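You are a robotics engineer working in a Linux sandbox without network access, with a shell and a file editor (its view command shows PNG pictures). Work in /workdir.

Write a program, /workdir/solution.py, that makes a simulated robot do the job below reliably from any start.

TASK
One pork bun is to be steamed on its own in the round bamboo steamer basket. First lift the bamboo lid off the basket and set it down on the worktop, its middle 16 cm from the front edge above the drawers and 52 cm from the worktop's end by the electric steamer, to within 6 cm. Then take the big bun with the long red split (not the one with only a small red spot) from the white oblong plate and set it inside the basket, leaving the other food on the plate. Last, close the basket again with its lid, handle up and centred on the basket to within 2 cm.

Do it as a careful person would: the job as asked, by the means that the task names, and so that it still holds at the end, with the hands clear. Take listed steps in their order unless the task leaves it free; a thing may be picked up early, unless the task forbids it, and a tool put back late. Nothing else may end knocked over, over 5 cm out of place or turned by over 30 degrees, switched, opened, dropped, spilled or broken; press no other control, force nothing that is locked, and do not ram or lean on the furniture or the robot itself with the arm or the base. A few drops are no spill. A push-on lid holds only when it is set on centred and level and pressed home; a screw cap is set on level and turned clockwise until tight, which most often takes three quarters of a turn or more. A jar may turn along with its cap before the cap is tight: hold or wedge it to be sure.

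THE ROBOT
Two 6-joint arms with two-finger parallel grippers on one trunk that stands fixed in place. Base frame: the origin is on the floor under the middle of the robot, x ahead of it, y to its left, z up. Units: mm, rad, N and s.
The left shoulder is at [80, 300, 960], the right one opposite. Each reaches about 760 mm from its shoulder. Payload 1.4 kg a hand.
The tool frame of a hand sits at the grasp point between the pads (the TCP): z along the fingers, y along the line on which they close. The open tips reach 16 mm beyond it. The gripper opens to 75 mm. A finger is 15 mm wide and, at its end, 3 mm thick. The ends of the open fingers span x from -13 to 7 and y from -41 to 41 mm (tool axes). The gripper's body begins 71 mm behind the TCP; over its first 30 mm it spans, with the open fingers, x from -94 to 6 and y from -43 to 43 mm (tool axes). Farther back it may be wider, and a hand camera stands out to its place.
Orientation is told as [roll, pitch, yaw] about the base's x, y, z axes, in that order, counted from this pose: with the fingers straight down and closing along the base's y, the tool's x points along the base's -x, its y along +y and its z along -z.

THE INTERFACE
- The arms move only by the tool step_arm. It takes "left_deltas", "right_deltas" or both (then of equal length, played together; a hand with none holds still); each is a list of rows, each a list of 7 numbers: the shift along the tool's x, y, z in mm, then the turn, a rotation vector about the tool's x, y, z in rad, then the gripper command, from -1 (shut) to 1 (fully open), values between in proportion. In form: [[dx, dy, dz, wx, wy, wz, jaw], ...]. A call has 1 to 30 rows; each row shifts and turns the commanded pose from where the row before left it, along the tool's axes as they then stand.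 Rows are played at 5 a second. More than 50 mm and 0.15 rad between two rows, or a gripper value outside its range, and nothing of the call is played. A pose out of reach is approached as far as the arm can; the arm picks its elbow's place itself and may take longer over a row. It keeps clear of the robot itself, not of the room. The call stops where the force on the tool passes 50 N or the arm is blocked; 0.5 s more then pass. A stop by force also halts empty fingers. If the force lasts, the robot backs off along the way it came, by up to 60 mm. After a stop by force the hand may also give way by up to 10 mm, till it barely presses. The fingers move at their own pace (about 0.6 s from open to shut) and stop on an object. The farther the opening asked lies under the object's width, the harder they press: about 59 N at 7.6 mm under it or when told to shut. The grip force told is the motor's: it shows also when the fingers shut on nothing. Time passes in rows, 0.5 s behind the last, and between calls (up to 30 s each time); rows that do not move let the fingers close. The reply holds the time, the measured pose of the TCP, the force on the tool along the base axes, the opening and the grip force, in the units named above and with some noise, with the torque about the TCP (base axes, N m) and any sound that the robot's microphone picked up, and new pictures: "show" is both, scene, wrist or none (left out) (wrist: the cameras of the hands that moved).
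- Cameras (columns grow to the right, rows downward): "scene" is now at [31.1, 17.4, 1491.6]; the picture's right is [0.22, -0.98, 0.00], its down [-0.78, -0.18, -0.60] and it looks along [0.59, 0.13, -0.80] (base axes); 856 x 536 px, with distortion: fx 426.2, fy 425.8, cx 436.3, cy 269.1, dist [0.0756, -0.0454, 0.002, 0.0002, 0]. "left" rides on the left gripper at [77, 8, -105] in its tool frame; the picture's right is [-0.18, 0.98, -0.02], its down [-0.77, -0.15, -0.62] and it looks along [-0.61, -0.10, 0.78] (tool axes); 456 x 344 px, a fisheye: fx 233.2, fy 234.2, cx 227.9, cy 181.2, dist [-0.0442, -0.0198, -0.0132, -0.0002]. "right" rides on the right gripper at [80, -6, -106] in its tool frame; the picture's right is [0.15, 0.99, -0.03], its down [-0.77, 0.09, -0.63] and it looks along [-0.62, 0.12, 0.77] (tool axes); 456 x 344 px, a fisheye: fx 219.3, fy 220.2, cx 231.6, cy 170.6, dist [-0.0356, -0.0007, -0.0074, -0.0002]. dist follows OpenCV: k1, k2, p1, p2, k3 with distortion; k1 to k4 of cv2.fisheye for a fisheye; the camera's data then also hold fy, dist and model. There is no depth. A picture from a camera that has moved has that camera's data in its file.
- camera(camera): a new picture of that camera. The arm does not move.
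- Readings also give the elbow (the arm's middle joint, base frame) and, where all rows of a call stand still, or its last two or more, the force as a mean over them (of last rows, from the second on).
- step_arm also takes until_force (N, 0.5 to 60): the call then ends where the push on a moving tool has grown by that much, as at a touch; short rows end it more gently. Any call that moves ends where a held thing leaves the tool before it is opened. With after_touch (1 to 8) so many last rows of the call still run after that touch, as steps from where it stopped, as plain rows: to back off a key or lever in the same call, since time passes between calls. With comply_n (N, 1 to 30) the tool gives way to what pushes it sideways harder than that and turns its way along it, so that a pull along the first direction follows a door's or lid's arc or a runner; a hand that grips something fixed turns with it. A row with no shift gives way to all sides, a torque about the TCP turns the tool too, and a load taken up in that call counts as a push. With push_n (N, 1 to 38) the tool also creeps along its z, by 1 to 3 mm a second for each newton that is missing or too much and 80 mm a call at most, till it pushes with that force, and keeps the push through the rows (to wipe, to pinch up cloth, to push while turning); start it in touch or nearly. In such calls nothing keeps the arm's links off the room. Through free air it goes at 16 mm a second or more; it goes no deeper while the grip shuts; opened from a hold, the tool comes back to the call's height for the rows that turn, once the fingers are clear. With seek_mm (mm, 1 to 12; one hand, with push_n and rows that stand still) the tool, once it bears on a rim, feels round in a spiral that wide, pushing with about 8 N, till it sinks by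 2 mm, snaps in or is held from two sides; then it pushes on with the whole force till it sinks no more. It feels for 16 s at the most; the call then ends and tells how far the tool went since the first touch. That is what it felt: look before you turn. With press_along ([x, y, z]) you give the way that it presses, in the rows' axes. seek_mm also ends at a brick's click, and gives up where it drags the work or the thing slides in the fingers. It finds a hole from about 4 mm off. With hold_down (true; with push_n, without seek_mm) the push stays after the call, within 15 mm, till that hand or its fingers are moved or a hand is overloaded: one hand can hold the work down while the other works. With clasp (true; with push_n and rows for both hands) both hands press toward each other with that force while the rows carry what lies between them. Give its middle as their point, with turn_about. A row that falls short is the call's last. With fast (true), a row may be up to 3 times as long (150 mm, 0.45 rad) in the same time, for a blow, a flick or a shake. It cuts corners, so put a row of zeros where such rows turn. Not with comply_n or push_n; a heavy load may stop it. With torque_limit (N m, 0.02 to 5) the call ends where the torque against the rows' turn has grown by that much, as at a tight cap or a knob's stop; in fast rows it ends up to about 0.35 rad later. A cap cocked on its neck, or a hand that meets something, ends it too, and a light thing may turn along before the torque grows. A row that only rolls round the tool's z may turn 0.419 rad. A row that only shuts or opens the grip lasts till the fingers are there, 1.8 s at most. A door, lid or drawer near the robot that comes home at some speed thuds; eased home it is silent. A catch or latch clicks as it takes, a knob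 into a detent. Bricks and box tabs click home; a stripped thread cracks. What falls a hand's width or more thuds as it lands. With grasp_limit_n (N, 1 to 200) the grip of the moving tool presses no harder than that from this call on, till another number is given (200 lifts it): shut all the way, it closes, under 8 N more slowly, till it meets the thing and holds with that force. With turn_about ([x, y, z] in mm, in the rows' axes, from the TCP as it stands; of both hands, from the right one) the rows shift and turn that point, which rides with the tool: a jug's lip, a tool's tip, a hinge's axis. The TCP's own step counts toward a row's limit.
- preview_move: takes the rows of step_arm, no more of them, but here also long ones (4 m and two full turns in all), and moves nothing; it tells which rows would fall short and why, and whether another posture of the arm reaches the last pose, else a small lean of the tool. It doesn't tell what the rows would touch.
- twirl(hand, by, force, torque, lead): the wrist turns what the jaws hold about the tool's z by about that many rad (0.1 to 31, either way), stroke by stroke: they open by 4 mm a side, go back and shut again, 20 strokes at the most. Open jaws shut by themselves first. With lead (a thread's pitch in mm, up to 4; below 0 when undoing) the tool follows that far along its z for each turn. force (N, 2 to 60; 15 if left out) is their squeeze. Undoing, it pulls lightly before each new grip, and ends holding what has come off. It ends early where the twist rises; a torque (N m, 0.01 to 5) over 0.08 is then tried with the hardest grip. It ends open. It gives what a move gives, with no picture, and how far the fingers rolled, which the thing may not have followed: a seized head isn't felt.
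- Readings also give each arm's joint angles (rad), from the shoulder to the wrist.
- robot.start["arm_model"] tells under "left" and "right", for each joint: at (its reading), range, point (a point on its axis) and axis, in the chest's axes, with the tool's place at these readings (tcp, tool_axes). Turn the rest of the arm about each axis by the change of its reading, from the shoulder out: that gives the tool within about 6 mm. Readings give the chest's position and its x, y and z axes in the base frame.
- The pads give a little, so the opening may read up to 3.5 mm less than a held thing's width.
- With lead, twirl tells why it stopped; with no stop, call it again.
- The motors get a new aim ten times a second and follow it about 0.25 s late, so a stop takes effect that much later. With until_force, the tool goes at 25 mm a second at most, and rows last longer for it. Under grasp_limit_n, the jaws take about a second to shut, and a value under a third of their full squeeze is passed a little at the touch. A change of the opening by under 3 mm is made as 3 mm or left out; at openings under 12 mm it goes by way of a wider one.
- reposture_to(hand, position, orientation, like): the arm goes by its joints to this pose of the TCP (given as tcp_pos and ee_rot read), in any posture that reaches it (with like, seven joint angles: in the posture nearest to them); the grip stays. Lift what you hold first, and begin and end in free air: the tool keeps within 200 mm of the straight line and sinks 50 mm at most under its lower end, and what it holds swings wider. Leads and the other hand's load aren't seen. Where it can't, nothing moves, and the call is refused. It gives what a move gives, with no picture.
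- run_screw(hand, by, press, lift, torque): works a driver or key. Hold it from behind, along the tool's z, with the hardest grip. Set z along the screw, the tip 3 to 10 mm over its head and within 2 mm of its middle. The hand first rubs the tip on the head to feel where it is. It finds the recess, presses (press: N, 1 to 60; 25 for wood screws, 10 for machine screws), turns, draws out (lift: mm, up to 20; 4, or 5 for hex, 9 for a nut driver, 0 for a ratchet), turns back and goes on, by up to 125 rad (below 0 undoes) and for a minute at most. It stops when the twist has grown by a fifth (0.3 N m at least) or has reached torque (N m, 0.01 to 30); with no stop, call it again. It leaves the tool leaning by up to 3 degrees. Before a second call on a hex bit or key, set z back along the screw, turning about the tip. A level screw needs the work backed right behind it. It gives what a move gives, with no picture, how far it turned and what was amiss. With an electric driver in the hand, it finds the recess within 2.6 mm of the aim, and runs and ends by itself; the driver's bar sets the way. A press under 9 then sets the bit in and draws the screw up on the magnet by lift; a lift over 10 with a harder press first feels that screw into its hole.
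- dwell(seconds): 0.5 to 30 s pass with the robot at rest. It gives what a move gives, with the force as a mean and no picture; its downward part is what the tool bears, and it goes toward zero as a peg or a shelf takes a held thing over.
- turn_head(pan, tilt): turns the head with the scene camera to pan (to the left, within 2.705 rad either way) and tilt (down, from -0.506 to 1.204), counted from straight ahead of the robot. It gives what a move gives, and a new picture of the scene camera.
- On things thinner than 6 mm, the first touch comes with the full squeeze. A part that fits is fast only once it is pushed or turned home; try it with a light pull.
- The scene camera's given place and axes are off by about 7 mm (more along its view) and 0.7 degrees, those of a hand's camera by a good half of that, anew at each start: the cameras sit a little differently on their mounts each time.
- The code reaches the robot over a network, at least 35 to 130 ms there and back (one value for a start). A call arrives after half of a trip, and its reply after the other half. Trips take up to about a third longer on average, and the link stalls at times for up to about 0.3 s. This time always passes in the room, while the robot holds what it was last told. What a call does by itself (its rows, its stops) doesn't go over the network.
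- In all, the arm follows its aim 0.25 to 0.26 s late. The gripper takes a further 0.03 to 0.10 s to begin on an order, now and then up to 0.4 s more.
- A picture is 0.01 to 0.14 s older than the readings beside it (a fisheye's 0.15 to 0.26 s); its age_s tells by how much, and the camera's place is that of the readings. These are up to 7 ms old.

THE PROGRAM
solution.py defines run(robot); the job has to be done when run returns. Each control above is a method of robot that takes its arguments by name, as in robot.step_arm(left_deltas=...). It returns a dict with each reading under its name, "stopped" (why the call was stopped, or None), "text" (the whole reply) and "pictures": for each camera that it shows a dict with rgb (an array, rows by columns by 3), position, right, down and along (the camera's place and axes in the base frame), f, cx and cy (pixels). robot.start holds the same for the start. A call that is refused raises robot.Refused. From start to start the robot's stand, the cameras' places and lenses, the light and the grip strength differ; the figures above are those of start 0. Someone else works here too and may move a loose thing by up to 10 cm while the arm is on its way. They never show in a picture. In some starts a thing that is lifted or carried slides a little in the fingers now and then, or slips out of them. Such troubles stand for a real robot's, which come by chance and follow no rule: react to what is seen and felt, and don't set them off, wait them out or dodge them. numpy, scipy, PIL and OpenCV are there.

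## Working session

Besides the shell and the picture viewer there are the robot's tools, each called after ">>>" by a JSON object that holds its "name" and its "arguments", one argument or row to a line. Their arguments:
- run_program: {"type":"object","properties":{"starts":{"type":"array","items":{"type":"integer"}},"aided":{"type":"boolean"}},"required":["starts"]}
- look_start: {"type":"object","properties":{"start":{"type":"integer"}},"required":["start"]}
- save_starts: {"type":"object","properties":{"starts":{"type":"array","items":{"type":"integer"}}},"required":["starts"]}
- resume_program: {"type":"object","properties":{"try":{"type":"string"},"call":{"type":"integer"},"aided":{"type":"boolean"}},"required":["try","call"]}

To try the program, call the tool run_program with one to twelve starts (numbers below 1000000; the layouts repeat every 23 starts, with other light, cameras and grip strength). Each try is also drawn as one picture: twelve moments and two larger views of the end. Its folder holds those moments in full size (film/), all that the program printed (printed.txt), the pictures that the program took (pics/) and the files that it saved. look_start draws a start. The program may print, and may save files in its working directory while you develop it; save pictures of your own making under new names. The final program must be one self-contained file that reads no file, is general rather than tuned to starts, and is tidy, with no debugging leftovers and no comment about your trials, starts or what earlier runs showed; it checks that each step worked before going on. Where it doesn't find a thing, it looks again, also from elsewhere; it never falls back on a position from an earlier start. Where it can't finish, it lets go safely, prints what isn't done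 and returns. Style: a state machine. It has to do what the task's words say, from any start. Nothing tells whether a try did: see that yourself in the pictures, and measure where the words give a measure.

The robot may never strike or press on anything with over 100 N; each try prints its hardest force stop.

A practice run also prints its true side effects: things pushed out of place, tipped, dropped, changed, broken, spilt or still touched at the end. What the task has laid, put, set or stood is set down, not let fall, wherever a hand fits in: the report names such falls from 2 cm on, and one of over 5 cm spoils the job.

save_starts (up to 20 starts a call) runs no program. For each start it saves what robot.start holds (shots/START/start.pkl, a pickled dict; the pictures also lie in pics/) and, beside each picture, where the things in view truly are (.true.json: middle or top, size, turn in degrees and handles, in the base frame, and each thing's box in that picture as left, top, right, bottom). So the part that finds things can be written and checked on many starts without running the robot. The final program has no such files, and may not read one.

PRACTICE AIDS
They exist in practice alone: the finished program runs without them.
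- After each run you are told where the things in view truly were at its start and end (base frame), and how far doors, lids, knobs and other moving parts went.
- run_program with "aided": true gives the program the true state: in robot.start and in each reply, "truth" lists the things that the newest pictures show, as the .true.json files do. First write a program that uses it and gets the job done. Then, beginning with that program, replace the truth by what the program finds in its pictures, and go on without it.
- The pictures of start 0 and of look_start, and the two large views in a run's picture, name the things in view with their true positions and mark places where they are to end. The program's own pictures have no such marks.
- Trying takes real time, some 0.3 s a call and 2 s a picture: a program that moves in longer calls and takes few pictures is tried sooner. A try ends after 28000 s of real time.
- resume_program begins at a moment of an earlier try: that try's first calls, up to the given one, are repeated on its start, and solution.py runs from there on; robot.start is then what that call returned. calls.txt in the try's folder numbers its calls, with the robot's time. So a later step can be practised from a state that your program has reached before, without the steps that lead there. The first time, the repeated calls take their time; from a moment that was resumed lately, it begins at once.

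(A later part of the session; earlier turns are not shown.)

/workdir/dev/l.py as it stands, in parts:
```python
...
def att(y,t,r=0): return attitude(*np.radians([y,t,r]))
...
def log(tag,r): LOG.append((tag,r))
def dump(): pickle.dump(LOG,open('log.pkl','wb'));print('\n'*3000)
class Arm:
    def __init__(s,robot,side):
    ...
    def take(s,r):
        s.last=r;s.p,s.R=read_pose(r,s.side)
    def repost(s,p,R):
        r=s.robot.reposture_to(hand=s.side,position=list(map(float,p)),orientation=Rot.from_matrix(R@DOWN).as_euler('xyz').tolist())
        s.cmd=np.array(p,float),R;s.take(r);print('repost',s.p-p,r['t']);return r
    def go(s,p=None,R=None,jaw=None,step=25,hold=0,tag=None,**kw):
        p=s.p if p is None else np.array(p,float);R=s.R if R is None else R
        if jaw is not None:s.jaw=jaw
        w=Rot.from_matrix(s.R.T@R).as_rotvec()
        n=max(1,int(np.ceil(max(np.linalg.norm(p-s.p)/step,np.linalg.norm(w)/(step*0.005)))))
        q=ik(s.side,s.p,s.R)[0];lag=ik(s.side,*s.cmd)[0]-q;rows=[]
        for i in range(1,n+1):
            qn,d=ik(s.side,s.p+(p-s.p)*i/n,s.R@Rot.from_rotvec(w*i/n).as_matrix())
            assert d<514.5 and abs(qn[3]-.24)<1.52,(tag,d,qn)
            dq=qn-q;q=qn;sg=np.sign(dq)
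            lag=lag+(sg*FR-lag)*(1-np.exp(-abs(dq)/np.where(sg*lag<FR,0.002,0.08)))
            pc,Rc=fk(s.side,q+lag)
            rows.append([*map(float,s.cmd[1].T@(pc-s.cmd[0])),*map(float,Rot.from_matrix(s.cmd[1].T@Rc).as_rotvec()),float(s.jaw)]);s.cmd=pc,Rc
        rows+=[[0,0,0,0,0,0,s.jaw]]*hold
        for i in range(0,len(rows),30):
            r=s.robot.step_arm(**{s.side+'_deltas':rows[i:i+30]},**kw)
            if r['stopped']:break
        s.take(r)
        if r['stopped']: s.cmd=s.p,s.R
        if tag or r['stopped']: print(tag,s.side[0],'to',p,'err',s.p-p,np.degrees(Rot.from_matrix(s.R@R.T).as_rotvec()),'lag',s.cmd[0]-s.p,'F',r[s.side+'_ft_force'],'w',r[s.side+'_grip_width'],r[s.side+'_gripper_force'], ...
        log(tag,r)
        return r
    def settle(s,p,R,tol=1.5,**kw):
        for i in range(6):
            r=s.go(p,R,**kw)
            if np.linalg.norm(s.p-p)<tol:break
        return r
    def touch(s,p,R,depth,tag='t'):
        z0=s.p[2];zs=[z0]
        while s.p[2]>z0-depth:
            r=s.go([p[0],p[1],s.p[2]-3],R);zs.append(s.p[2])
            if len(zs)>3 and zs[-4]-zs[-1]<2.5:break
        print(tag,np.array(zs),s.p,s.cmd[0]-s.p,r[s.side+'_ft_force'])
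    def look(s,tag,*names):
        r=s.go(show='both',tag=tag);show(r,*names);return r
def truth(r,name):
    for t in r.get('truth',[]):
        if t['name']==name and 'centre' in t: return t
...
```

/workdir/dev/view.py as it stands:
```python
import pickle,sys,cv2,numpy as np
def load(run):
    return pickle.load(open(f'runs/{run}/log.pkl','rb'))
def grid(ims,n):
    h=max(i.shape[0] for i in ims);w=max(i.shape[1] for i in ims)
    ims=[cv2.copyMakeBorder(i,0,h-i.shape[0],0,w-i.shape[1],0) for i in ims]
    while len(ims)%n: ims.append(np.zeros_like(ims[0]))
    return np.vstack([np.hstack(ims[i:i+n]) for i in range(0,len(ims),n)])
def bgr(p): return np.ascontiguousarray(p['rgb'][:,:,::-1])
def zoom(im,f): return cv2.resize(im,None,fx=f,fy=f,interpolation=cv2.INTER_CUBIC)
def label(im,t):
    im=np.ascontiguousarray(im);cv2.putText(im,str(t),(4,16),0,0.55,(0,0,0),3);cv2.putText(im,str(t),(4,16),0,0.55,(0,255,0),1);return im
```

View /workdir/tmp/b.png

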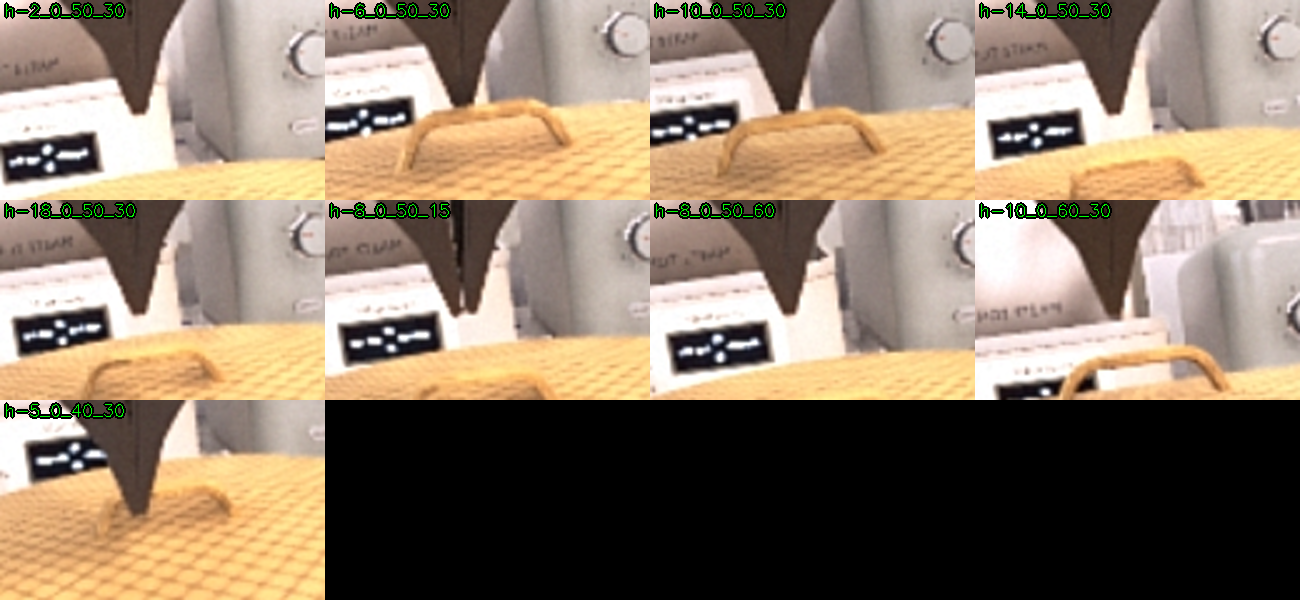

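```bash
cd /workdir && python3 - <<'E'
s=open('dev/l.py').read()
s=s.replace("step*0.005","min(0.1,step*0.005)").replace(";print('\\n'*3000)","")
s=s.replace("    def settle(","""    def grip(s,jaw,**kw):
        s.jaw=jaw;r=s.robot.step_arm(**{s.side+'_deltas':[[0,0,0,0,0,0,jaw]]*3},**kw);s.take(r);print('grip',r[s.side+'_grip_width'],r[s.side+'_gripper_force'],s.p,r['stopped'])
    def settle(""")
s=s.replace("print(tag,np.array(zs),","print(tag,len(zs),")
open('dev/l.py','w').write(s)
E
cat > dev/e3.py <<'E'
import sys
def run(robot):
  sys.stdout=open('out.txt','w')
  try:
    L=Arm(robot,'left');R=Arm(robot,'right')
    L.go(L.p+[0,0,120])
    L.repost([250,520,1030],att(30,10))
    r=robot.turn_head(pan=0.0,tilt=0.8);log('head',r)
    L.go([400,300,1080],att(-40,50))
    for dx,yaw,tilt,f in ((0,-75,50,60),(0,-70,50,25),(8,-70,60,60),(-8,-70,60,60),(0,-40,50,60),(0,-80,60,60),(0,-30,65,60),(0,-60,40,40)):
        t=truth(r,D);c=np.array(t['centre']);A=att(yaw,tilt);p=c+Rot.from_euler('z',yaw,degrees=True).apply([dx,0,0]);p[2]=1038
        print('=====',dx,yaw,tilt,f)
        L.go(p+[-20,10,20],A)
        L.go(p,A,step=8)
        L.touch(p,A,30)
        L.go(L.p+[0,0,1]);L.grip(-1,grasp_limit_n=f);p0=L.p.copy()
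        L.go(L.p+[0,0,22],A,step=6,hold=5);L.look(f'h-{dx}_{yaw}_{tilt}_{f}',D)
        L.go(p0+[0,0,12],A,step=6)
        L.touch(p0,A,20)
        L.grip(1)
        L.go(L.p+[-15,10,25],A,step=10);r=L.look('after',D,K)
  finally:
    dump();sys.stdout.flush()
E
cat dev/l.py dev/e3.py > solution.py
```

```text
(no output)
```

>>> {"name": "run_program", "arguments": {
  "starts": [0],
  "aided": true
}}

```text
start 0: the program crashed; ended at 161 s after 145 calls; force stops 0; side effects: none; picture: runs/011_start0/film.png
truly, at the start (base frame, mm): bamboo basket lid middle [542.0, 127.0, 991.0], turned -90.0 degrees; front worktop strip top [514.0, -453.0, 902.0], turned -90.0 degrees; split pork bun middle [720.0, -17.0, 925.0]; bamboo steamer middle [542.0, 127.0, 938.0], turned -90.0 degrees; top middle unit pan drawer middle [624.0, -455.0, 772.0], slid to 0.0 (shut 0.0, open 475.0); top left unit drawer middle [630.0, 95.0, 772.0], slid to 0.0 (shut 0.0, open 475.0); steamer timer knob middle [724.0, 250.0, 975.0], turned to 0.0 degrees (shut 0.0, open 270.0); keep-warm button middle [731.0, 197.0, 957.0], slid to -0.0 (shut 0.0, open 2.0); shumai dumpling middle [720.0, -131.0, 920.0]
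truly, at the end (base frame, mm): bamboo basket lid middle [565.0, 138.0, 991.0], turned -75.0 degrees; front worktop strip top [514.0, -453.0, 902.0], turned -90.0 degrees; split pork bun middle [720.0, -17.0, 925.0]; bamboo steamer middle [565.0, 136.0, 938.0], turned -92.0 degrees; steamer timer knob middle [724.0, 250.0, 975.0], turned to 0.0 degrees (shut 0.0, open 270.0); top left unit drawer middle [630.0, 95.0, 772.0], slid to 0.0 (shut 0.0, open 475.0); round pork bun middle [778.0, -19.0, 924.0]; shumai dumpling middle [744.0, -69.0, 920.0]; shumai dumpling middle [720.0, -90.0, 920.0]; oblong dumpling plate middle [752.0, -65.0, 914.0], turned -88.0 degrees; baking paper middle [750.0, -87.0, 909.0], its own corners [[695.0, -11.0, 911.0], [700.0, -166.0, 914.0], [805.0, -164.0, 911.0], [801.0, -8.0, 909.0]], 100% lying open; steaming tray middle [882.0, 211.0, 1030.0], turned -91.0 degrees; left browning dial middle [845.0, -18.0, 1010.0], turned to 48.0 degrees (shut 0.0, open 240.0); stainless steel steamer lid middle [882.0, 211.0, 1105.0], turned -91.0 degrees; shumai dumpling middle [751.0, -103.0, 921.0]; shumai dumpling middle [783.0, -74.0, 918.0]
truly, parts that move: top middle unit pan drawer slides from 0 (shut) to 475 (open) mm: 0 at the start, 0 to 0 on the way, 0 at the end; top left unit drawer slides from 0 (shut) to 475 (open) mm: 0 at the start, 0 to 0 on the way, 0 at the end; steamer timer knob turns from 0 (shut) to 270 (open) degrees: 0 at the start, 0 to 0 on the way, 0 at the end; keep-warm button slides from 0 (shut) to 2 (open) mm: -0 at the start, -0 to -0 on the way, -0 at the end; start button slides from 0 (shut) to 2 (open) mm: -0 at the start, -0 to -0 on the way, -0 at the end; left browning dial turns from 0 (shut) to 240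 (open) degrees: 48 at the start, 48 to 48 on the way, 48 at the end; left reheat button slides from 0 (shut) to 2 (open) mm: -0 at the start, -0 to -0 on the way, -0 at the end
Traceback (most recent call last):
  File "solution.py", line 102, in run
    L.go(p,A,step=8)
    ~~~~^^^^^^^^^^^^
  File "solution.py", line 52, in go
    assert d<514.5 and abs(qn[3]-.24)<1.52,(tag,d,qn)
           ^^^^^^^^^^^^^^^^^^^^^^^^^^^^^^^
AssertionError: (None, np.float64(515.3678752381322), array([-0.2,  0.9,  0.1,  1.6, -0.5,  0.7]))
```

```bash
cd /workdir && grep -v "^$" runs/011_start0/out.txt | grep -v "^after"| sed 's/  */ /g; s/ err.*lag/ lag/; s/bamboo//' | cut -c1-200;  python3 -c "
import sys;sys.path.insert(0,'dev')
from view import *
f=lambda r,c,t:label(bgr(r['pictures'][c])[::-1,::-1][100:],t)
cv2.imwrite('tmp/b.png',grid([f(r,'left',t) for t,r in load('011_start0') if t and t[:2]=='h-'],4))
"
```

```text
repost [-0.6 -0.2 -1.5] 2.9
===== 0 -75 50 60
t 7 [ 545.5 126.1 1025.1] [ -1.5 0.4 -11.6] [-11.2, 0.7, -4.4]
grip 7.3 59.3 [ 547.1 125. 1026.7] None
h-0_-75_50_60 l to [ 546.2 126.2 1042.8] lag [ 1. -0.7 1.1] F [-6.8, -0.3, -3.9] w 7.3 58.7 
  basket lid [543.0, 132.0, 1006.0] -73.0 3 [975.0, 1038.0]
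t 6 [ 548.1 124.4 1026.3] [-2.1 1.1 -8.1] [-2.0, -0.3, -0.5]
grip 74.8 0.1 [ 548.6 124.3 1026.6] None
  basket lid [549.0, 128.0, 991.0] -74.0 0 [966.0, 1017.0]
  steamer [546.0, 129.0, 938.0] -87.0 0 [902.0, 974.0]
===== 0 -70 50 25
t 5 [ 551.4 127.1 1026.7] [-6.3 1.2 -8.8] [1.4, 0.9, 2.6]
grip 7.3 43.5 [ 546.9 128.2 1026.4] None
h-0_-70_50_25 l to [ 545.7 129.3 1041.8] lag [ 1.5 -1.3 2.1] F [-5.9, 0.5, -4.3] w 7.3 43.8 
  basket lid [547.0, 130.0, 1007.0] -69.0 1 [979.0, 1034.0]
t 5 [ 547.9 128. 1026.2] [ 2.2 -1.3 -10.5] [6.2, 1.2, 7.4]
grip 75.0 0.0 [ 549.2 126.1 1027.2] None
  basket lid [550.0, 128.0, 991.0] -68.0 0 [966.0, 1017.0]
  steamer [547.0, 129.0, 938.0] -86.0 0 [902.0, 974.0]
===== 8 -70 60 60
t 7 [ 554.1 121.2 1025.3] [ -3.9 -1.3 -12.4] [-6.8, -0.4, -0.5]
grip 7.6 59.7 [ 552.9 119.4 1025.7] None
h-8_-70_60_60 l to [ 550.3 120.9 1041. ] lag [ 3.2 -1.9 2.4] F [-6.5, 0.9, -3.1] w 7.6 59.4 
  basket lid [550.0, 130.0, 1007.0] -70.0 1 [978.0, 1035.0]
t 5 [ 552.9 118.6 1025.4] [ 0.2 0. -11.2] [-8.0, 1.6, -1.6]
grip 75.0 0.0 [ 554. 117.8 1026.1] None
  basket lid [554.0, 128.0, 991.0] -70.0 0 [966.0, 1017.0]
  steamer [550.0, 129.0, 938.0] -86.0 0 [902.0, 974.0]
===== -8 -70 60 60
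t 6 [ 551.7 135.6 1025.7] [-1.3 -1.4 -7.4] [-6.3, 0.0, -1.1]
grip 7.3 59.0 [ 551.4 135.2 1026.1] None
h--8_-70_60_60 l to [ 549.9 136.7 1040.5] lag [ 1.9 -2.3 2.3] F [-6.1, 1.0, -4.5] w 7.3 59.0 
  basket lid [554.0, 131.0, 1005.0] -69.0 2 [976.0, 1035.0]
t 5 [ 551.4 134.7 1026.1] [ -0.4 2.1 -13.7] [0.7, -0.5, 3.3]
grip 75.0 0.1 [ 554.3 133.9 1025.1] None
  basket lid [556.0, 128.0, 991.0] -69.0 0 [966.0, 1017.0]
  steamer [553.0, 130.0, 938.0] -86.0 0 [902.0, 974.0]
===== 0 -40 50 60
t 6 [ 555.4 128.2 1029.8] [-1.1 1.9 -7.8] [-7.4, 1.6, -3.0]
grip 7.1 59.0 [ 556.3 127.4 1033.7] None
h-0_-40_50_60 l to [ 553. 128.6 1048.1] lag [ 3.9 -0.6 3.3] F [-6.3, 1.5, -4.1] w 7.1 59.3 
  basket lid [555.0, 131.0, 1006.0] -39.0 1 [977.0, 1035.0]
t 5 [ 558.1 126.5 1033.1] [ -4. 2. -10.6] [-6.0, 0.9, -1.5]
grip 75.0 0.1 [ 558.2 126.9 1032.7] None
  basket lid [562.0, 129.0, 991.0] -39.0 0 [966.0, 1017.0]
  steamer [559.0, 128.0, 938.0] -74.0 0 [902.0, 974.0]
===== 0 -80 60 60
t 8 [ 565.1 127.5 1023. ] [ -5.3 3.6 -12.4] [1.8, -0.3, 3.0]
grip 7.3 59.3 [ 560.8 127.5 1028.2] None
h-0_-80_60_60 l to [ 560.2 129.4 1041. ] lag [ 2.2 -0. 0.2] F [-6.3, -0.2, -3.1] w 7.1 59.1 
  basket lid [557.0, 134.0, 1002.0] -80.0 2 [972.0, 1031.0]
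t 7 [ 561. 127. 1027.8] [ -4. -0.7 -17.6] [-4.7, 1.1, 0.5]
grip 75.0 0.1 [ 559. 124.9 1024.6] None
  basket lid [563.0, 130.0, 991.0] -79.0 0 [966.0, 1017.0]
  steamer [562.0, 132.0, 938.0] -94.0 0 [902.0, 974.0]
===== 0 -30 65 60
t 6 [ 564.4 129.3 1029.6] [ -1.2 0.2 -11.9] [-2.2, 1.4, 1.3]
grip 0.0 45.4 [ 566.6 126.8 1037.1] None
h-0_-30_65_60 l to [ 565.7 128.4 1056.2] lag [ 1.5 -1.4 -3. ] F [-4.3, 2.4, -1.7] w 0.0 45.2 
  basket lid [565.0, 138.0, 991.0] -75.0 0 [966.0, 1017.0]
t 6 [ 567.5 127.8 1036.6] [ -0.2 -0.2 -12. ] [-0.3, 0.0, 0.4]
grip 75.0 0.0 [ 564.9 127.4 1031. ] None
  basket lid [565.0, 138.0, 991.0] -75.0 0 [966.0, 1017.0]
  steamer [565.0, 136.0, 938.0] -92.0 0 [902.0, 974.0]
===== 0 -60 40 40
```

View /workdir/tmp/b.png

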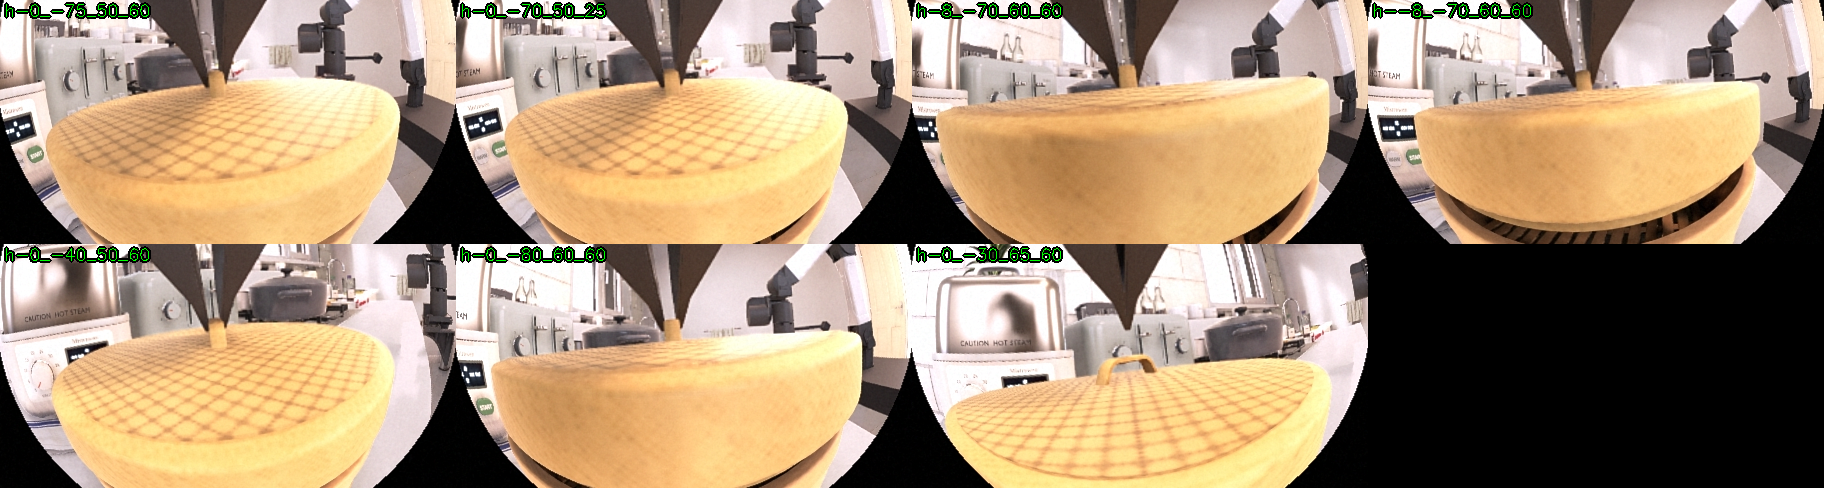

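```bash
cd /workdir; ls; ls dev tmp | head -100; cat dev/l.py; cat dev/cam.py; cat dev/fit0.py; cat dev/view.py
```

```text
dev
pics
runs
shots
solution.py
start0
tmp
dev:
cam.py
e1.py
e2.py
e3.py
e4.py
e5.py
fit0.py
kin.py
l.py
lib0.py
view.py

tmp:
a.png
b.png
buns.png
c.png
lay.py
lids.png
m0.png
m1.png
m2.png
t.py
import pickle, time
import numpy as np, cv2
from scipy.spatial.transform import Rotation as Rot
np.set_printoptions(precision=1, suppress=True, linewidth=200)
DOWN = np.diag([-1.0, 1.0, -1.0]);UP=np.array([0,0,1.])
def attitude(yaw, tilt, roll=0.0):
    return Rot.from_euler('ZY', [yaw, -tilt]).as_matrix() @ DOWN @ Rot.from_euler('z', roll).as_matrix()
def att(y,t,r=0): return attitude(*np.radians([y,t,r]))
def read_pose(r, side):
    return np.array(r[side+'_tcp_pos'],float), Rot.from_euler('xyz', r[side+'_ee_rot']).as_matrix() @ DOWN
L1,L2,L3,L4,OFF=264.0,252.2,74.0,166.4,44.0
def ik(side,p,R):
    sg=1 if side=='left' else -1
    x,y,z=R.T
    w5=p-L4*z-OFF*x-[60,300*sg,960]
    az=np.arctan2(w5[1],w5[0]);r=np.array([np.cos(az),np.sin(az),0]);t=np.array([-r[1],r[0],0])
    w=np.arcsin(np.clip(z@t,-1,1));pit=np.arctan2(z@r,z[2])
    a=w5@r-20-L3*np.sin(pit);b=w5[2]-L3*np.cos(pit)
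    d=np.hypot(a,b)
    e=np.arccos(np.clip((d*d-L1*L1-L2*L2)/(2*L1*L2),-1,1))
    q2=np.arctan2(a,b)-np.arctan2(L2*np.sin(e),L1+L2*np.cos(e))
    q4=(pit-q2-e+np.pi)%(2*np.pi)-np.pi
    x0=np.cos(pit)*r-np.sin(pit)*UP
    return np.array([az,q2,e,q4,w,np.arctan2(np.cross(x0,x)@z,x0@x)]),d
def fk(side,q):
    sg=1 if side=='left' else -1
    r=np.array([np.cos(q[0]),np.sin(q[0]),0]);t=np.array([-r[1],r[0],0])
    a=np.cumsum(q[1:4]);links=np.outer(np.sin(a),r)+np.outer(np.cos(a),UP)
    z=np.cos(q[4])*links[2]+np.sin(q[4])*t;x0=np.cos(a[2])*r-np.sin(a[2])*UP
    x=np.cos(q[5])*x0+np.sin(q[5])*np.cross(z,x0)
    return [60,300*sg,960]+20*r+np.array([L1,L2,L3])@links+L4*z+OFF*x,np.array([x,np.cross(z,x),z]).T
FR=np.radians([0.18,0.62,0.42,0.48,0.3,0.26])
LOG=[]
def log(tag,r): LOG.append((tag,r))
def dump(): pickle.dump(LOG,open('log.pkl','wb'))
class Arm:
    def __init__(s,robot,side):
        s.robot=robot;s.side=side;s.cmd=read_pose(robot.start,side);s.jaw=1.0;s.take(robot.start)
    def take(s,r):
        s.last=r;s.p,s.R=read_pose(r,s.side)
    def repost(s,p,R):
        r=s.robot.reposture_to(hand=s.side,position=list(map(float,p)),orientation=Rot.from_matrix(R@DOWN).as_euler('xyz').tolist())
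        s.cmd=np.array(p,float),R;s.take(r);print('repost',s.p-p,r['t']);return r
    def go(s,p=None,R=None,jaw=None,step=25,hold=0,tag=None,**kw):
        p=s.p if p is None else np.array(p,float);R=s.R if R is None else R
        if jaw is not None:s.jaw=jaw
        w=Rot.from_matrix(s.R.T@R).as_rotvec()
        n=max(1,int(np.ceil(max(np.linalg.norm(p-s.p)/step,np.linalg.norm(w)/(min(0.1,step*0.005))))))
        q=ik(s.side,s.p,s.R)[0];lag=ik(s.side,*s.cmd)[0]-q;rows=[]
        for i in range(1,n+1):
            qn,d=ik(s.side,s.p+(p-s.p)*i/n,s.R@Rot.from_rotvec(w*i/n).as_matrix())
            assert d<514.5 and abs(qn[3]-.24)<1.52,(tag,d,qn)
            dq=qn-q;q=qn;sg=np.sign(dq)
            lag=lag+(sg*FR-lag)*(1-np.exp(-abs(dq)/np.where(sg*lag<FR,0.002,0.08)))
            pc,Rc=fk(s.side,q+lag)
            rows.append([*map(float,s.cmd[1].T@(pc-s.cmd[0])),*map(float,Rot.from_matrix(s.cmd[1].T@Rc).as_rotvec()),float(s.jaw)]);s.cmd=pc,Rc
        rows+=[[0,0,0,0,0,0,s.jaw]]*hold
        for i in range(0,len(rows),30):
            r=s.robot.step_arm(**{s.side+'_deltas':rows[i:i+30]},**kw)
            if r['stopped']:break
        s.take(r)
        if r['stopped']: s.cmd=s.p,s.R
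        if tag or r['stopped']: print(tag,s.side[0],'to',p,'err',s.p-p,np.degrees(Rot.from_matrix(s.R@R.T).as_rotvec()),'lag',s.cmd[0]-s.p,'F',r[s.side+'_ft_force'],'w',r[s.side+'_grip_width'],r[s.side+'_gripper_force'],r['stopped'] or '',[k+str(r[k]) for k in r if 'reach' in k or 'sound' in k] or '')
        log(tag,r)
        return r
    def grip(s,jaw,**kw):
        s.jaw=jaw;r=s.robot.step_arm(**{s.side+'_deltas':[[0,0,0,0,0,0,jaw]]*3},**kw);s.take(r);print('grip',r[s.side+'_grip_width'],r[s.side+'_gripper_force'],s.p,r['stopped'])
    def settle(s,p,R,tol=1.5,**kw):
        for i in range(6):
            r=s.go(p,R,**kw)
            if np.linalg.norm(s.p-p)<tol:break
        return r
    def touch(s,p,R,depth,tag='t'):
        z0=s.p[2];zs=[z0]
        while s.p[2]>z0-depth:
            r=s.go([p[0],p[1],s.p[2]-3],R);zs.append(s.p[2])
            if len(zs)>3 and zs[-4]-zs[-1]<2.5:break
        print(tag,len(zs),s.p,s.cmd[0]-s.p,r[s.side+'_ft_force'])
    def look(s,tag,*names):
        r=s.go(show='both',tag=tag);show(r,*names);return r
def truth(r,name):
    for t in r.get('truth',[]):
        if t['name']==name and 'centre' in t: return t
def show(r,*names):
    for n in names:
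        t=truth(r,n)
        if t: print('     ',n,*[v for k,v in t.items() if k in('centre','yaw','tilt','foot_top_z','top_z')])
P='oblong dumpling plate';B='split pork bun';D='bamboo basket lid';K='bamboo steamer'
import numpy as np, cv2
from scipy.spatial.transform import Rotation as Rot
class Cam:
    def __init__(s,p):
        s.p=np.array(p['position'],float);s.R=Rot.from_matrix(np.array([p['right'],p['down'],p['along']]).T).as_matrix()
        s.f=np.array([p['f'],p['fy']]);s.c=np.array([p['cx'],p['cy']]);s.k=np.array(p['dist']);s.fish=p['model']=='fisheye';s.rgb=p['rgb']
    def proj(s,X,p=None,R=None):
        q=(np.asarray(X,float)-(s.p if p is None else p))@(s.R if R is None else R);k=s.k
        if s.fish:
            r=np.hypot(q[...,0],q[...,1])+1e-9;t=np.arctan2(r,q[...,2]);t2=t*t
            xy=q[...,:2]*(t*(1+t2*(k[0]+t2*(k[1]+t2*(k[2]+t2*k[3]))))/r)[...,None]
        else:
            x,y=q[...,0]/q[...,2],q[...,1]/q[...,2];r2=x*x+y*y;g=1+r2*(k[0]+r2*(k[1]+r2*k[4]))
            xy=np.stack([x*g+2*k[2]*x*y+k[3]*(r2+2*x*x),y*g+k[2]*(r2+2*y*y)+2*k[3]*x*y],-1)
        return xy*s.f+s.c
    def ray(s,uv):
        K=np.array([[s.f[0],0,s.c[0]],[0,s.f[1],s.c[1]],[0,0,1]]);uv=np.asarray(uv,float).reshape(-1,1,2)
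        xy=(cv2.fisheye.undistortPoints(uv,K,s.k) if s.fish else cv2.undistortPoints(uv,K,s.k)).reshape(-1,2)
        d=np.c_[xy,np.ones(len(xy))]@s.R.T
        return d/np.linalg.norm(d,axis=1)[:,None]
    def hit(s,uv,z):
        d=s.ray(uv);return s.p+d*((z-s.p[2])/d[:,2])[:,None]
from cam import *
from scipy.optimize import least_squares
from scipy.ndimage import map_coordinates
def yellowness(rgb):
    a=cv2.GaussianBlur(rgb.astype(np.float32),(0,0),0.8)
    return ((a[...,0]+a[...,1])/2-a[...,2])/(a.max(2)+25)
def outline(cam,seed,thr=0.24):
    y=yellowness(cam.rgb);m=cv2.morphologyEx((y>thr).astype(np.uint8),cv2.MORPH_OPEN,np.ones((5,5)))
    n,lab,st,_=cv2.connectedComponentsWithStats(m)
    k=1+np.argmax(st[1:,4])
    c=max(cv2.findContours((lab==k).astype(np.uint8),cv2.RETR_EXTERNAL,cv2.CHAIN_APPROX_NONE)[0],key=len)[:,0].astype(float)
    t=np.roll(c,-4,0)-np.roll(c,4,0);t/=np.linalg.norm(t,axis=1)[:,None]+1e-9;nrm=np.c_[-t[:,1],t[:,0]]
    c,nrm=c[::3],nrm[::3];s=np.arange(-4,4.1,0.25);P=c[:,None]+s[None,:,None]*nrm[:,None]
    a=cv2.GaussianBlur(cam.rgb.astype(np.float32),(0,0),0.8);y=(a[...,0]+a[...,1])/2-a[...,2]
    v=map_coordinates(y,[P[...,1],P[...,0]],order=1);g=v[:,:-6]-v[:,6:];i=g.argmax(1)+3
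    out=map_coordinates(cam.rgb.max(2).astype(float),[P[:,-1,1],P[:,-1,0]],order=1)
    return P[np.arange(len(P)),i][out>(110 if cam.fish else 0)]
def miss(o,d,c,ax,prof):
    e1=np.cross(d,ax);e1/=np.linalg.norm(e1,axis=1)[:,None];e2=np.cross(d,e1);a=np.linspace(0,2*np.pi,120,endpoint=False)
    n=e1[:,None]*np.cos(a)[None,:,None]+e2[:,None]*np.sin(a)[None,:,None]
    nz=n@ax;nr=np.sqrt(np.clip(1-nz**2,0,1))
    h=np.max([r*nr+z*nz for r,z in prof],0)
    return (n@(o-c)-h).max(1)
import pickle,sys,cv2,numpy as np
def load(run):
    return pickle.load(open(f'runs/{run}/log.pkl','rb'))
def grid(ims,n):
    h=max(i.shape[0] for i in ims);w=max(i.shape[1] for i in ims)
    ims=[cv2.copyMakeBorder(i,0,h-i.shape[0],0,w-i.shape[1],0) for i in ims]
    while len(ims)%n: ims.append(np.zeros_like(ims[0]))
    return np.vstack([np.hstack(ims[i:i+n]) for i in range(0,len(ims),n)])
def bgr(p): return np.ascontiguousarray(p['rgb'][:,:,::-1])
def zoom(im,f): return cv2.resize(im,None,fx=f,fy=f,interpolation=cv2.INTER_CUBIC)
def label(im,t):
    im=np.ascontiguousarray(im);cv2.putText(im,str(t),(4,16),0,0.55,(0,0,0),3);cv2.putText(im,str(t),(4,16),0,0.55,(0,255,0),1);return im
```

```bash
cd /workdir; cat solution.py | tail -80; cat tmp/lay.py; ls shots/0 shots/0/pics; cat shots/0/pics/*scene*.true.json
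```

```text
FR=np.radians([0.18,0.62,0.42,0.48,0.3,0.26])
LOG=[]
def log(tag,r): LOG.append((tag,r))
def dump(): pickle.dump(LOG,open('log.pkl','wb'))
class Arm:
    def __init__(s,robot,side):
        s.robot=robot;s.side=side;s.cmd=read_pose(robot.start,side);s.jaw=1.0;s.take(robot.start)
    def take(s,r):
        s.last=r;s.p,s.R=read_pose(r,s.side)
    def repost(s,p,R):
        r=s.robot.reposture_to(hand=s.side,position=list(map(float,p)),orientation=Rot.from_matrix(R@DOWN).as_euler('xyz').tolist())
        s.cmd=np.array(p,float),R;s.take(r);print('repost',s.p-p,r['t']);return r
    def go(s,p=None,R=None,jaw=None,step=25,hold=0,tag=None,**kw):
        p=s.p if p is None else np.array(p,float);R=s.R if R is None else R
        if jaw is not None:s.jaw=jaw
        w=Rot.from_matrix(s.R.T@R).as_rotvec()
        n=max(1,int(np.ceil(max(np.linalg.norm(p-s.p)/step,np.linalg.norm(w)/(min(0.1,step*0.005))))))
        q=ik(s.side,s.p,s.R)[0];lag=ik(s.side,*s.cmd)[0]-q;rows=[]
        for i in range(1,n+1):
            qn,d=ik(s.side,s.p+(p-s.p)*i/n,s.R@Rot.from_rotvec(w*i/n).as_matrix())
            assert d<514.5 and abs(qn[3]-.24)<1.52,(tag,d,qn)
            dq=qn-q;q=qn;sg=np.sign(dq)
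            lag=lag+(sg*FR-lag)*(1-np.exp(-abs(dq)/np.where(sg*lag<FR,0.002,0.08)))
            pc,Rc=fk(s.side,q+lag)
            rows.append([*map(float,s.cmd[1].T@(pc-s.cmd[0])),*map(float,Rot.from_matrix(s.cmd[1].T@Rc).as_rotvec()),float(s.jaw)]);s.cmd=pc,Rc
        rows+=[[0,0,0,0,0,0,s.jaw]]*hold
        for i in range(0,len(rows),30):
            r=s.robot.step_arm(**{s.side+'_deltas':rows[i:i+30]},**kw)
            if r['stopped']:break
        s.take(r)
        if r['stopped']: s.cmd=s.p,s.R
        if tag or r['stopped']: print(tag,s.side[0],'to',p,'err',s.p-p,np.degrees(Rot.from_matrix(s.R@R.T).as_rotvec()),'lag',s.cmd[0]-s.p,'F',r[s.side+'_ft_force'],'w',r[s.side+'_grip_width'],r[s.side+'_gripper_force'],r['stopped'] or '',[k+str(r[k]) for k in r if 'reach' in k or 'sound' in k] or '')
        log(tag,r)
        return r
    def grip(s,jaw,**kw):
        s.jaw=jaw;r=s.robot.step_arm(**{s.side+'_deltas':[[0,0,0,0,0,0,jaw]]*3},**kw);s.take(r);print('grip',r[s.side+'_grip_width'],r[s.side+'_gripper_force'],s.p,r['stopped'])
    def settle(s,p,R,tol=1.5,**kw):
        for i in range(6):
            r=s.go(p,R,**kw)
            if np.linalg.norm(s.p-p)<tol:break
        return r
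    def touch(s,p,R,depth,tag='t'):
        z0=s.p[2];zs=[z0]
        while s.p[2]>z0-depth:
            r=s.go([p[0],p[1],s.p[2]-3],R);zs.append(s.p[2])
            if len(zs)>3 and zs[-4]-zs[-1]<2.5:break
        print(tag,len(zs),s.p,s.cmd[0]-s.p,r[s.side+'_ft_force'])
    def look(s,tag,*names):
        r=s.go(show='both',tag=tag);show(r,*names);return r
def truth(r,name):
    for t in r.get('truth',[]):
        if t['name']==name and 'centre' in t: return t
def show(r,*names):
    for n in names:
        t=truth(r,n)
        if t: print('     ',n,*[v for k,v in t.items() if k in('centre','yaw','tilt','foot_top_z','top_z')])
P='oblong dumpling plate';B='split pork bun';D='bamboo basket lid';K='bamboo steamer'
import sys
def run(robot):
  sys.stdout=open('out.txt','w')
  try:
    L=Arm(robot,'left');R=Arm(robot,'right')
    L.go(L.p+[0,0,120])
    L.repost([250,520,1030],att(30,10))
    r=robot.turn_head(pan=0.0,tilt=0.8);log('head',r)
    L.go([400,300,1080],att(-40,50))
    for dx,yaw,tilt,f in ((0,-75,50,60),(0,-70,50,25),(8,-70,60,60),(-8,-70,60,60),(0,-40,50,60),(0,-80,60,60),(0,-30,65,60),(0,-60,40,40)):
        t=truth(r,D);c=np.array(t['centre']);A=att(yaw,tilt);p=c+Rot.from_euler('z',yaw,degrees=True).apply([dx,0,0]);p[2]=1038
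        print('=====',dx,yaw,tilt,f)
        L.go(p+[-20,10,20],A)
        L.go(p,A,step=8)
        L.touch(p,A,30)
        L.go(L.p+[0,0,1]);L.grip(-1,grasp_limit_n=f);p0=L.p.copy()
        L.go(L.p+[0,0,22],A,step=6,hold=5);L.look(f'h-{dx}_{yaw}_{tilt}_{f}',D)
        L.go(p0+[0,0,12],A,step=6)
        L.touch(p0,A,20)
        L.grip(1)
        L.go(L.p+[-15,10,25],A,step=10);r=L.look('after',D,K)
  finally:
    dump();sys.stdout.flush()
import json,pickle,numpy as np,os
for s in sorted(map(int,os.listdir('shots'))):
    T={}
    for c in ('left','right','scene'):
        for th in json.load(open(f'shots/{s}/pics/000_{c}.true.json'))['things']:
            if 'centre' in th or 'strip' in th['name']: T[th['name']]=th
    d=pickle.load(open(f'shots/{s}/start.pkl','rb'))
    b=np.array(T['split pork bun']['centre']); l=np.array(T['bamboo basket lid']['centre'])
    R=np.hypot(*(b[:2]-[60,-300]));L=np.hypot(*(b[:2]-[60,300]))
    w=T.get('front worktop strip')
    y=np.radians(T['bamboo basket lid']['yaw']+90);M=np.array([[np.cos(y),np.sin(y)],[-np.sin(y),np.cos(y)]])
    print(s,'bun',b,'R%d L%d'%(R,L),'lid',l,T['bamboo basket lid']['yaw'],T['bamboo basket lid']['size'][0],'b-l',(M@(b-l)[:2]).round(),w and (w['yaw'],(M@(np.array(w['top'])-l)[:2]).round()),np.round(d['left_tcp_pos']),np.round(d['right_tcp_pos']))
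shots/0:
pics
start.pkl

shots/0/pics:
000_left.json
000_left.png
000_left.true.json
000_right.json
000_right.png
000_right.true.json
000_scene.json
000_scene.png
000_scene.true.json
{"time_s": 0.0, "things": [{"name": "bamboo basket lid", "centre": [542.0, 127.0, 991.0], "size": [200.0, 200.0, 51.0], "yaw": -90.0, "tilt": 0, "foot_top_z": [966.0, 1017.0], "handles": [[542.0, 127.0, 1015.0]], "box": [374, 159, 495, 252]}, {"name": "front worktop strip", "top": [514.0, -453.0, 902.0], "size": [1620.0, 260.0], "yaw": -90.0}, {"name": "split pork bun", "centre": [720.0, -17.0, 925.0], "corners": [[749.0, -11.0, 920.0], [709.0, 10.0, 913.0], [691.0, -23.0, 922.0], [733.0, -47.0, 924.0]], "top_z": 945.0, "box": [506, 159, 541, 188]}, {"name": "bamboo steamer", "centre": [542.0, 127.0, 938.0], "size": [200.0, 200.0, 71.0], "yaw": -90.0, "tilt": 0, "foot_top_z": [902.0, 974.0], "box": [376, 217, 493, 279]}, {"name": "top middle unit pan drawer", "centre": [624.0, -455.0, 772.0], "handles": [[379.0, -452.0, 789.0]], "moves": "slides", "axis": [-1.0, 0.01, 0.0], "now": 0.0, "shut_open": [0.0, 475.0], "box": [566, 352, 882, 434]}, {"name": "top left unit drawer", "centre": [630.0, 95.0, 772.0], "handles": [[384.0, 98.0, 789.0]], "moves": "slides", "axis": [-1.0, 0.01, 0.0], "now": 0.0, "shut_open": [0.0, 475.0], "box": [312, 300, 573, 368]}, {"name": "steamer timer knob", "centre": [724.0, 250.0, 975.0], "handles": [[721.0, 250.0, 975.0]], "moves": "turns", "axis": [1.0, -0.02, 0.0], "pivot": [734.0, 250.0, 975.0], "now": 0.0, "shut_open": [0.0, 270.0], "box": [385, 124, 403, 143]}, {"name": "keep-warm button", "centre": [731.0, 197.0, 957.0], "moves": "slides", "axis": [1.0, -0.02, 0.0], "now": -0.0, "shut_open": [0.0, 2.0], "box": [414, 139, 427, 148]}, {"name": "shumai dumpling",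 "centre": [720.0, -131.0, 920.0], "corners": [[735.0, -135.0, 922.0], [723.0, -117.0, 921.0], [705.0, -128.0, 912.0], [716.0, -145.0, 921.0]], "top_z": 932.0, "box": [575, 174, 592, 193]}]}
```

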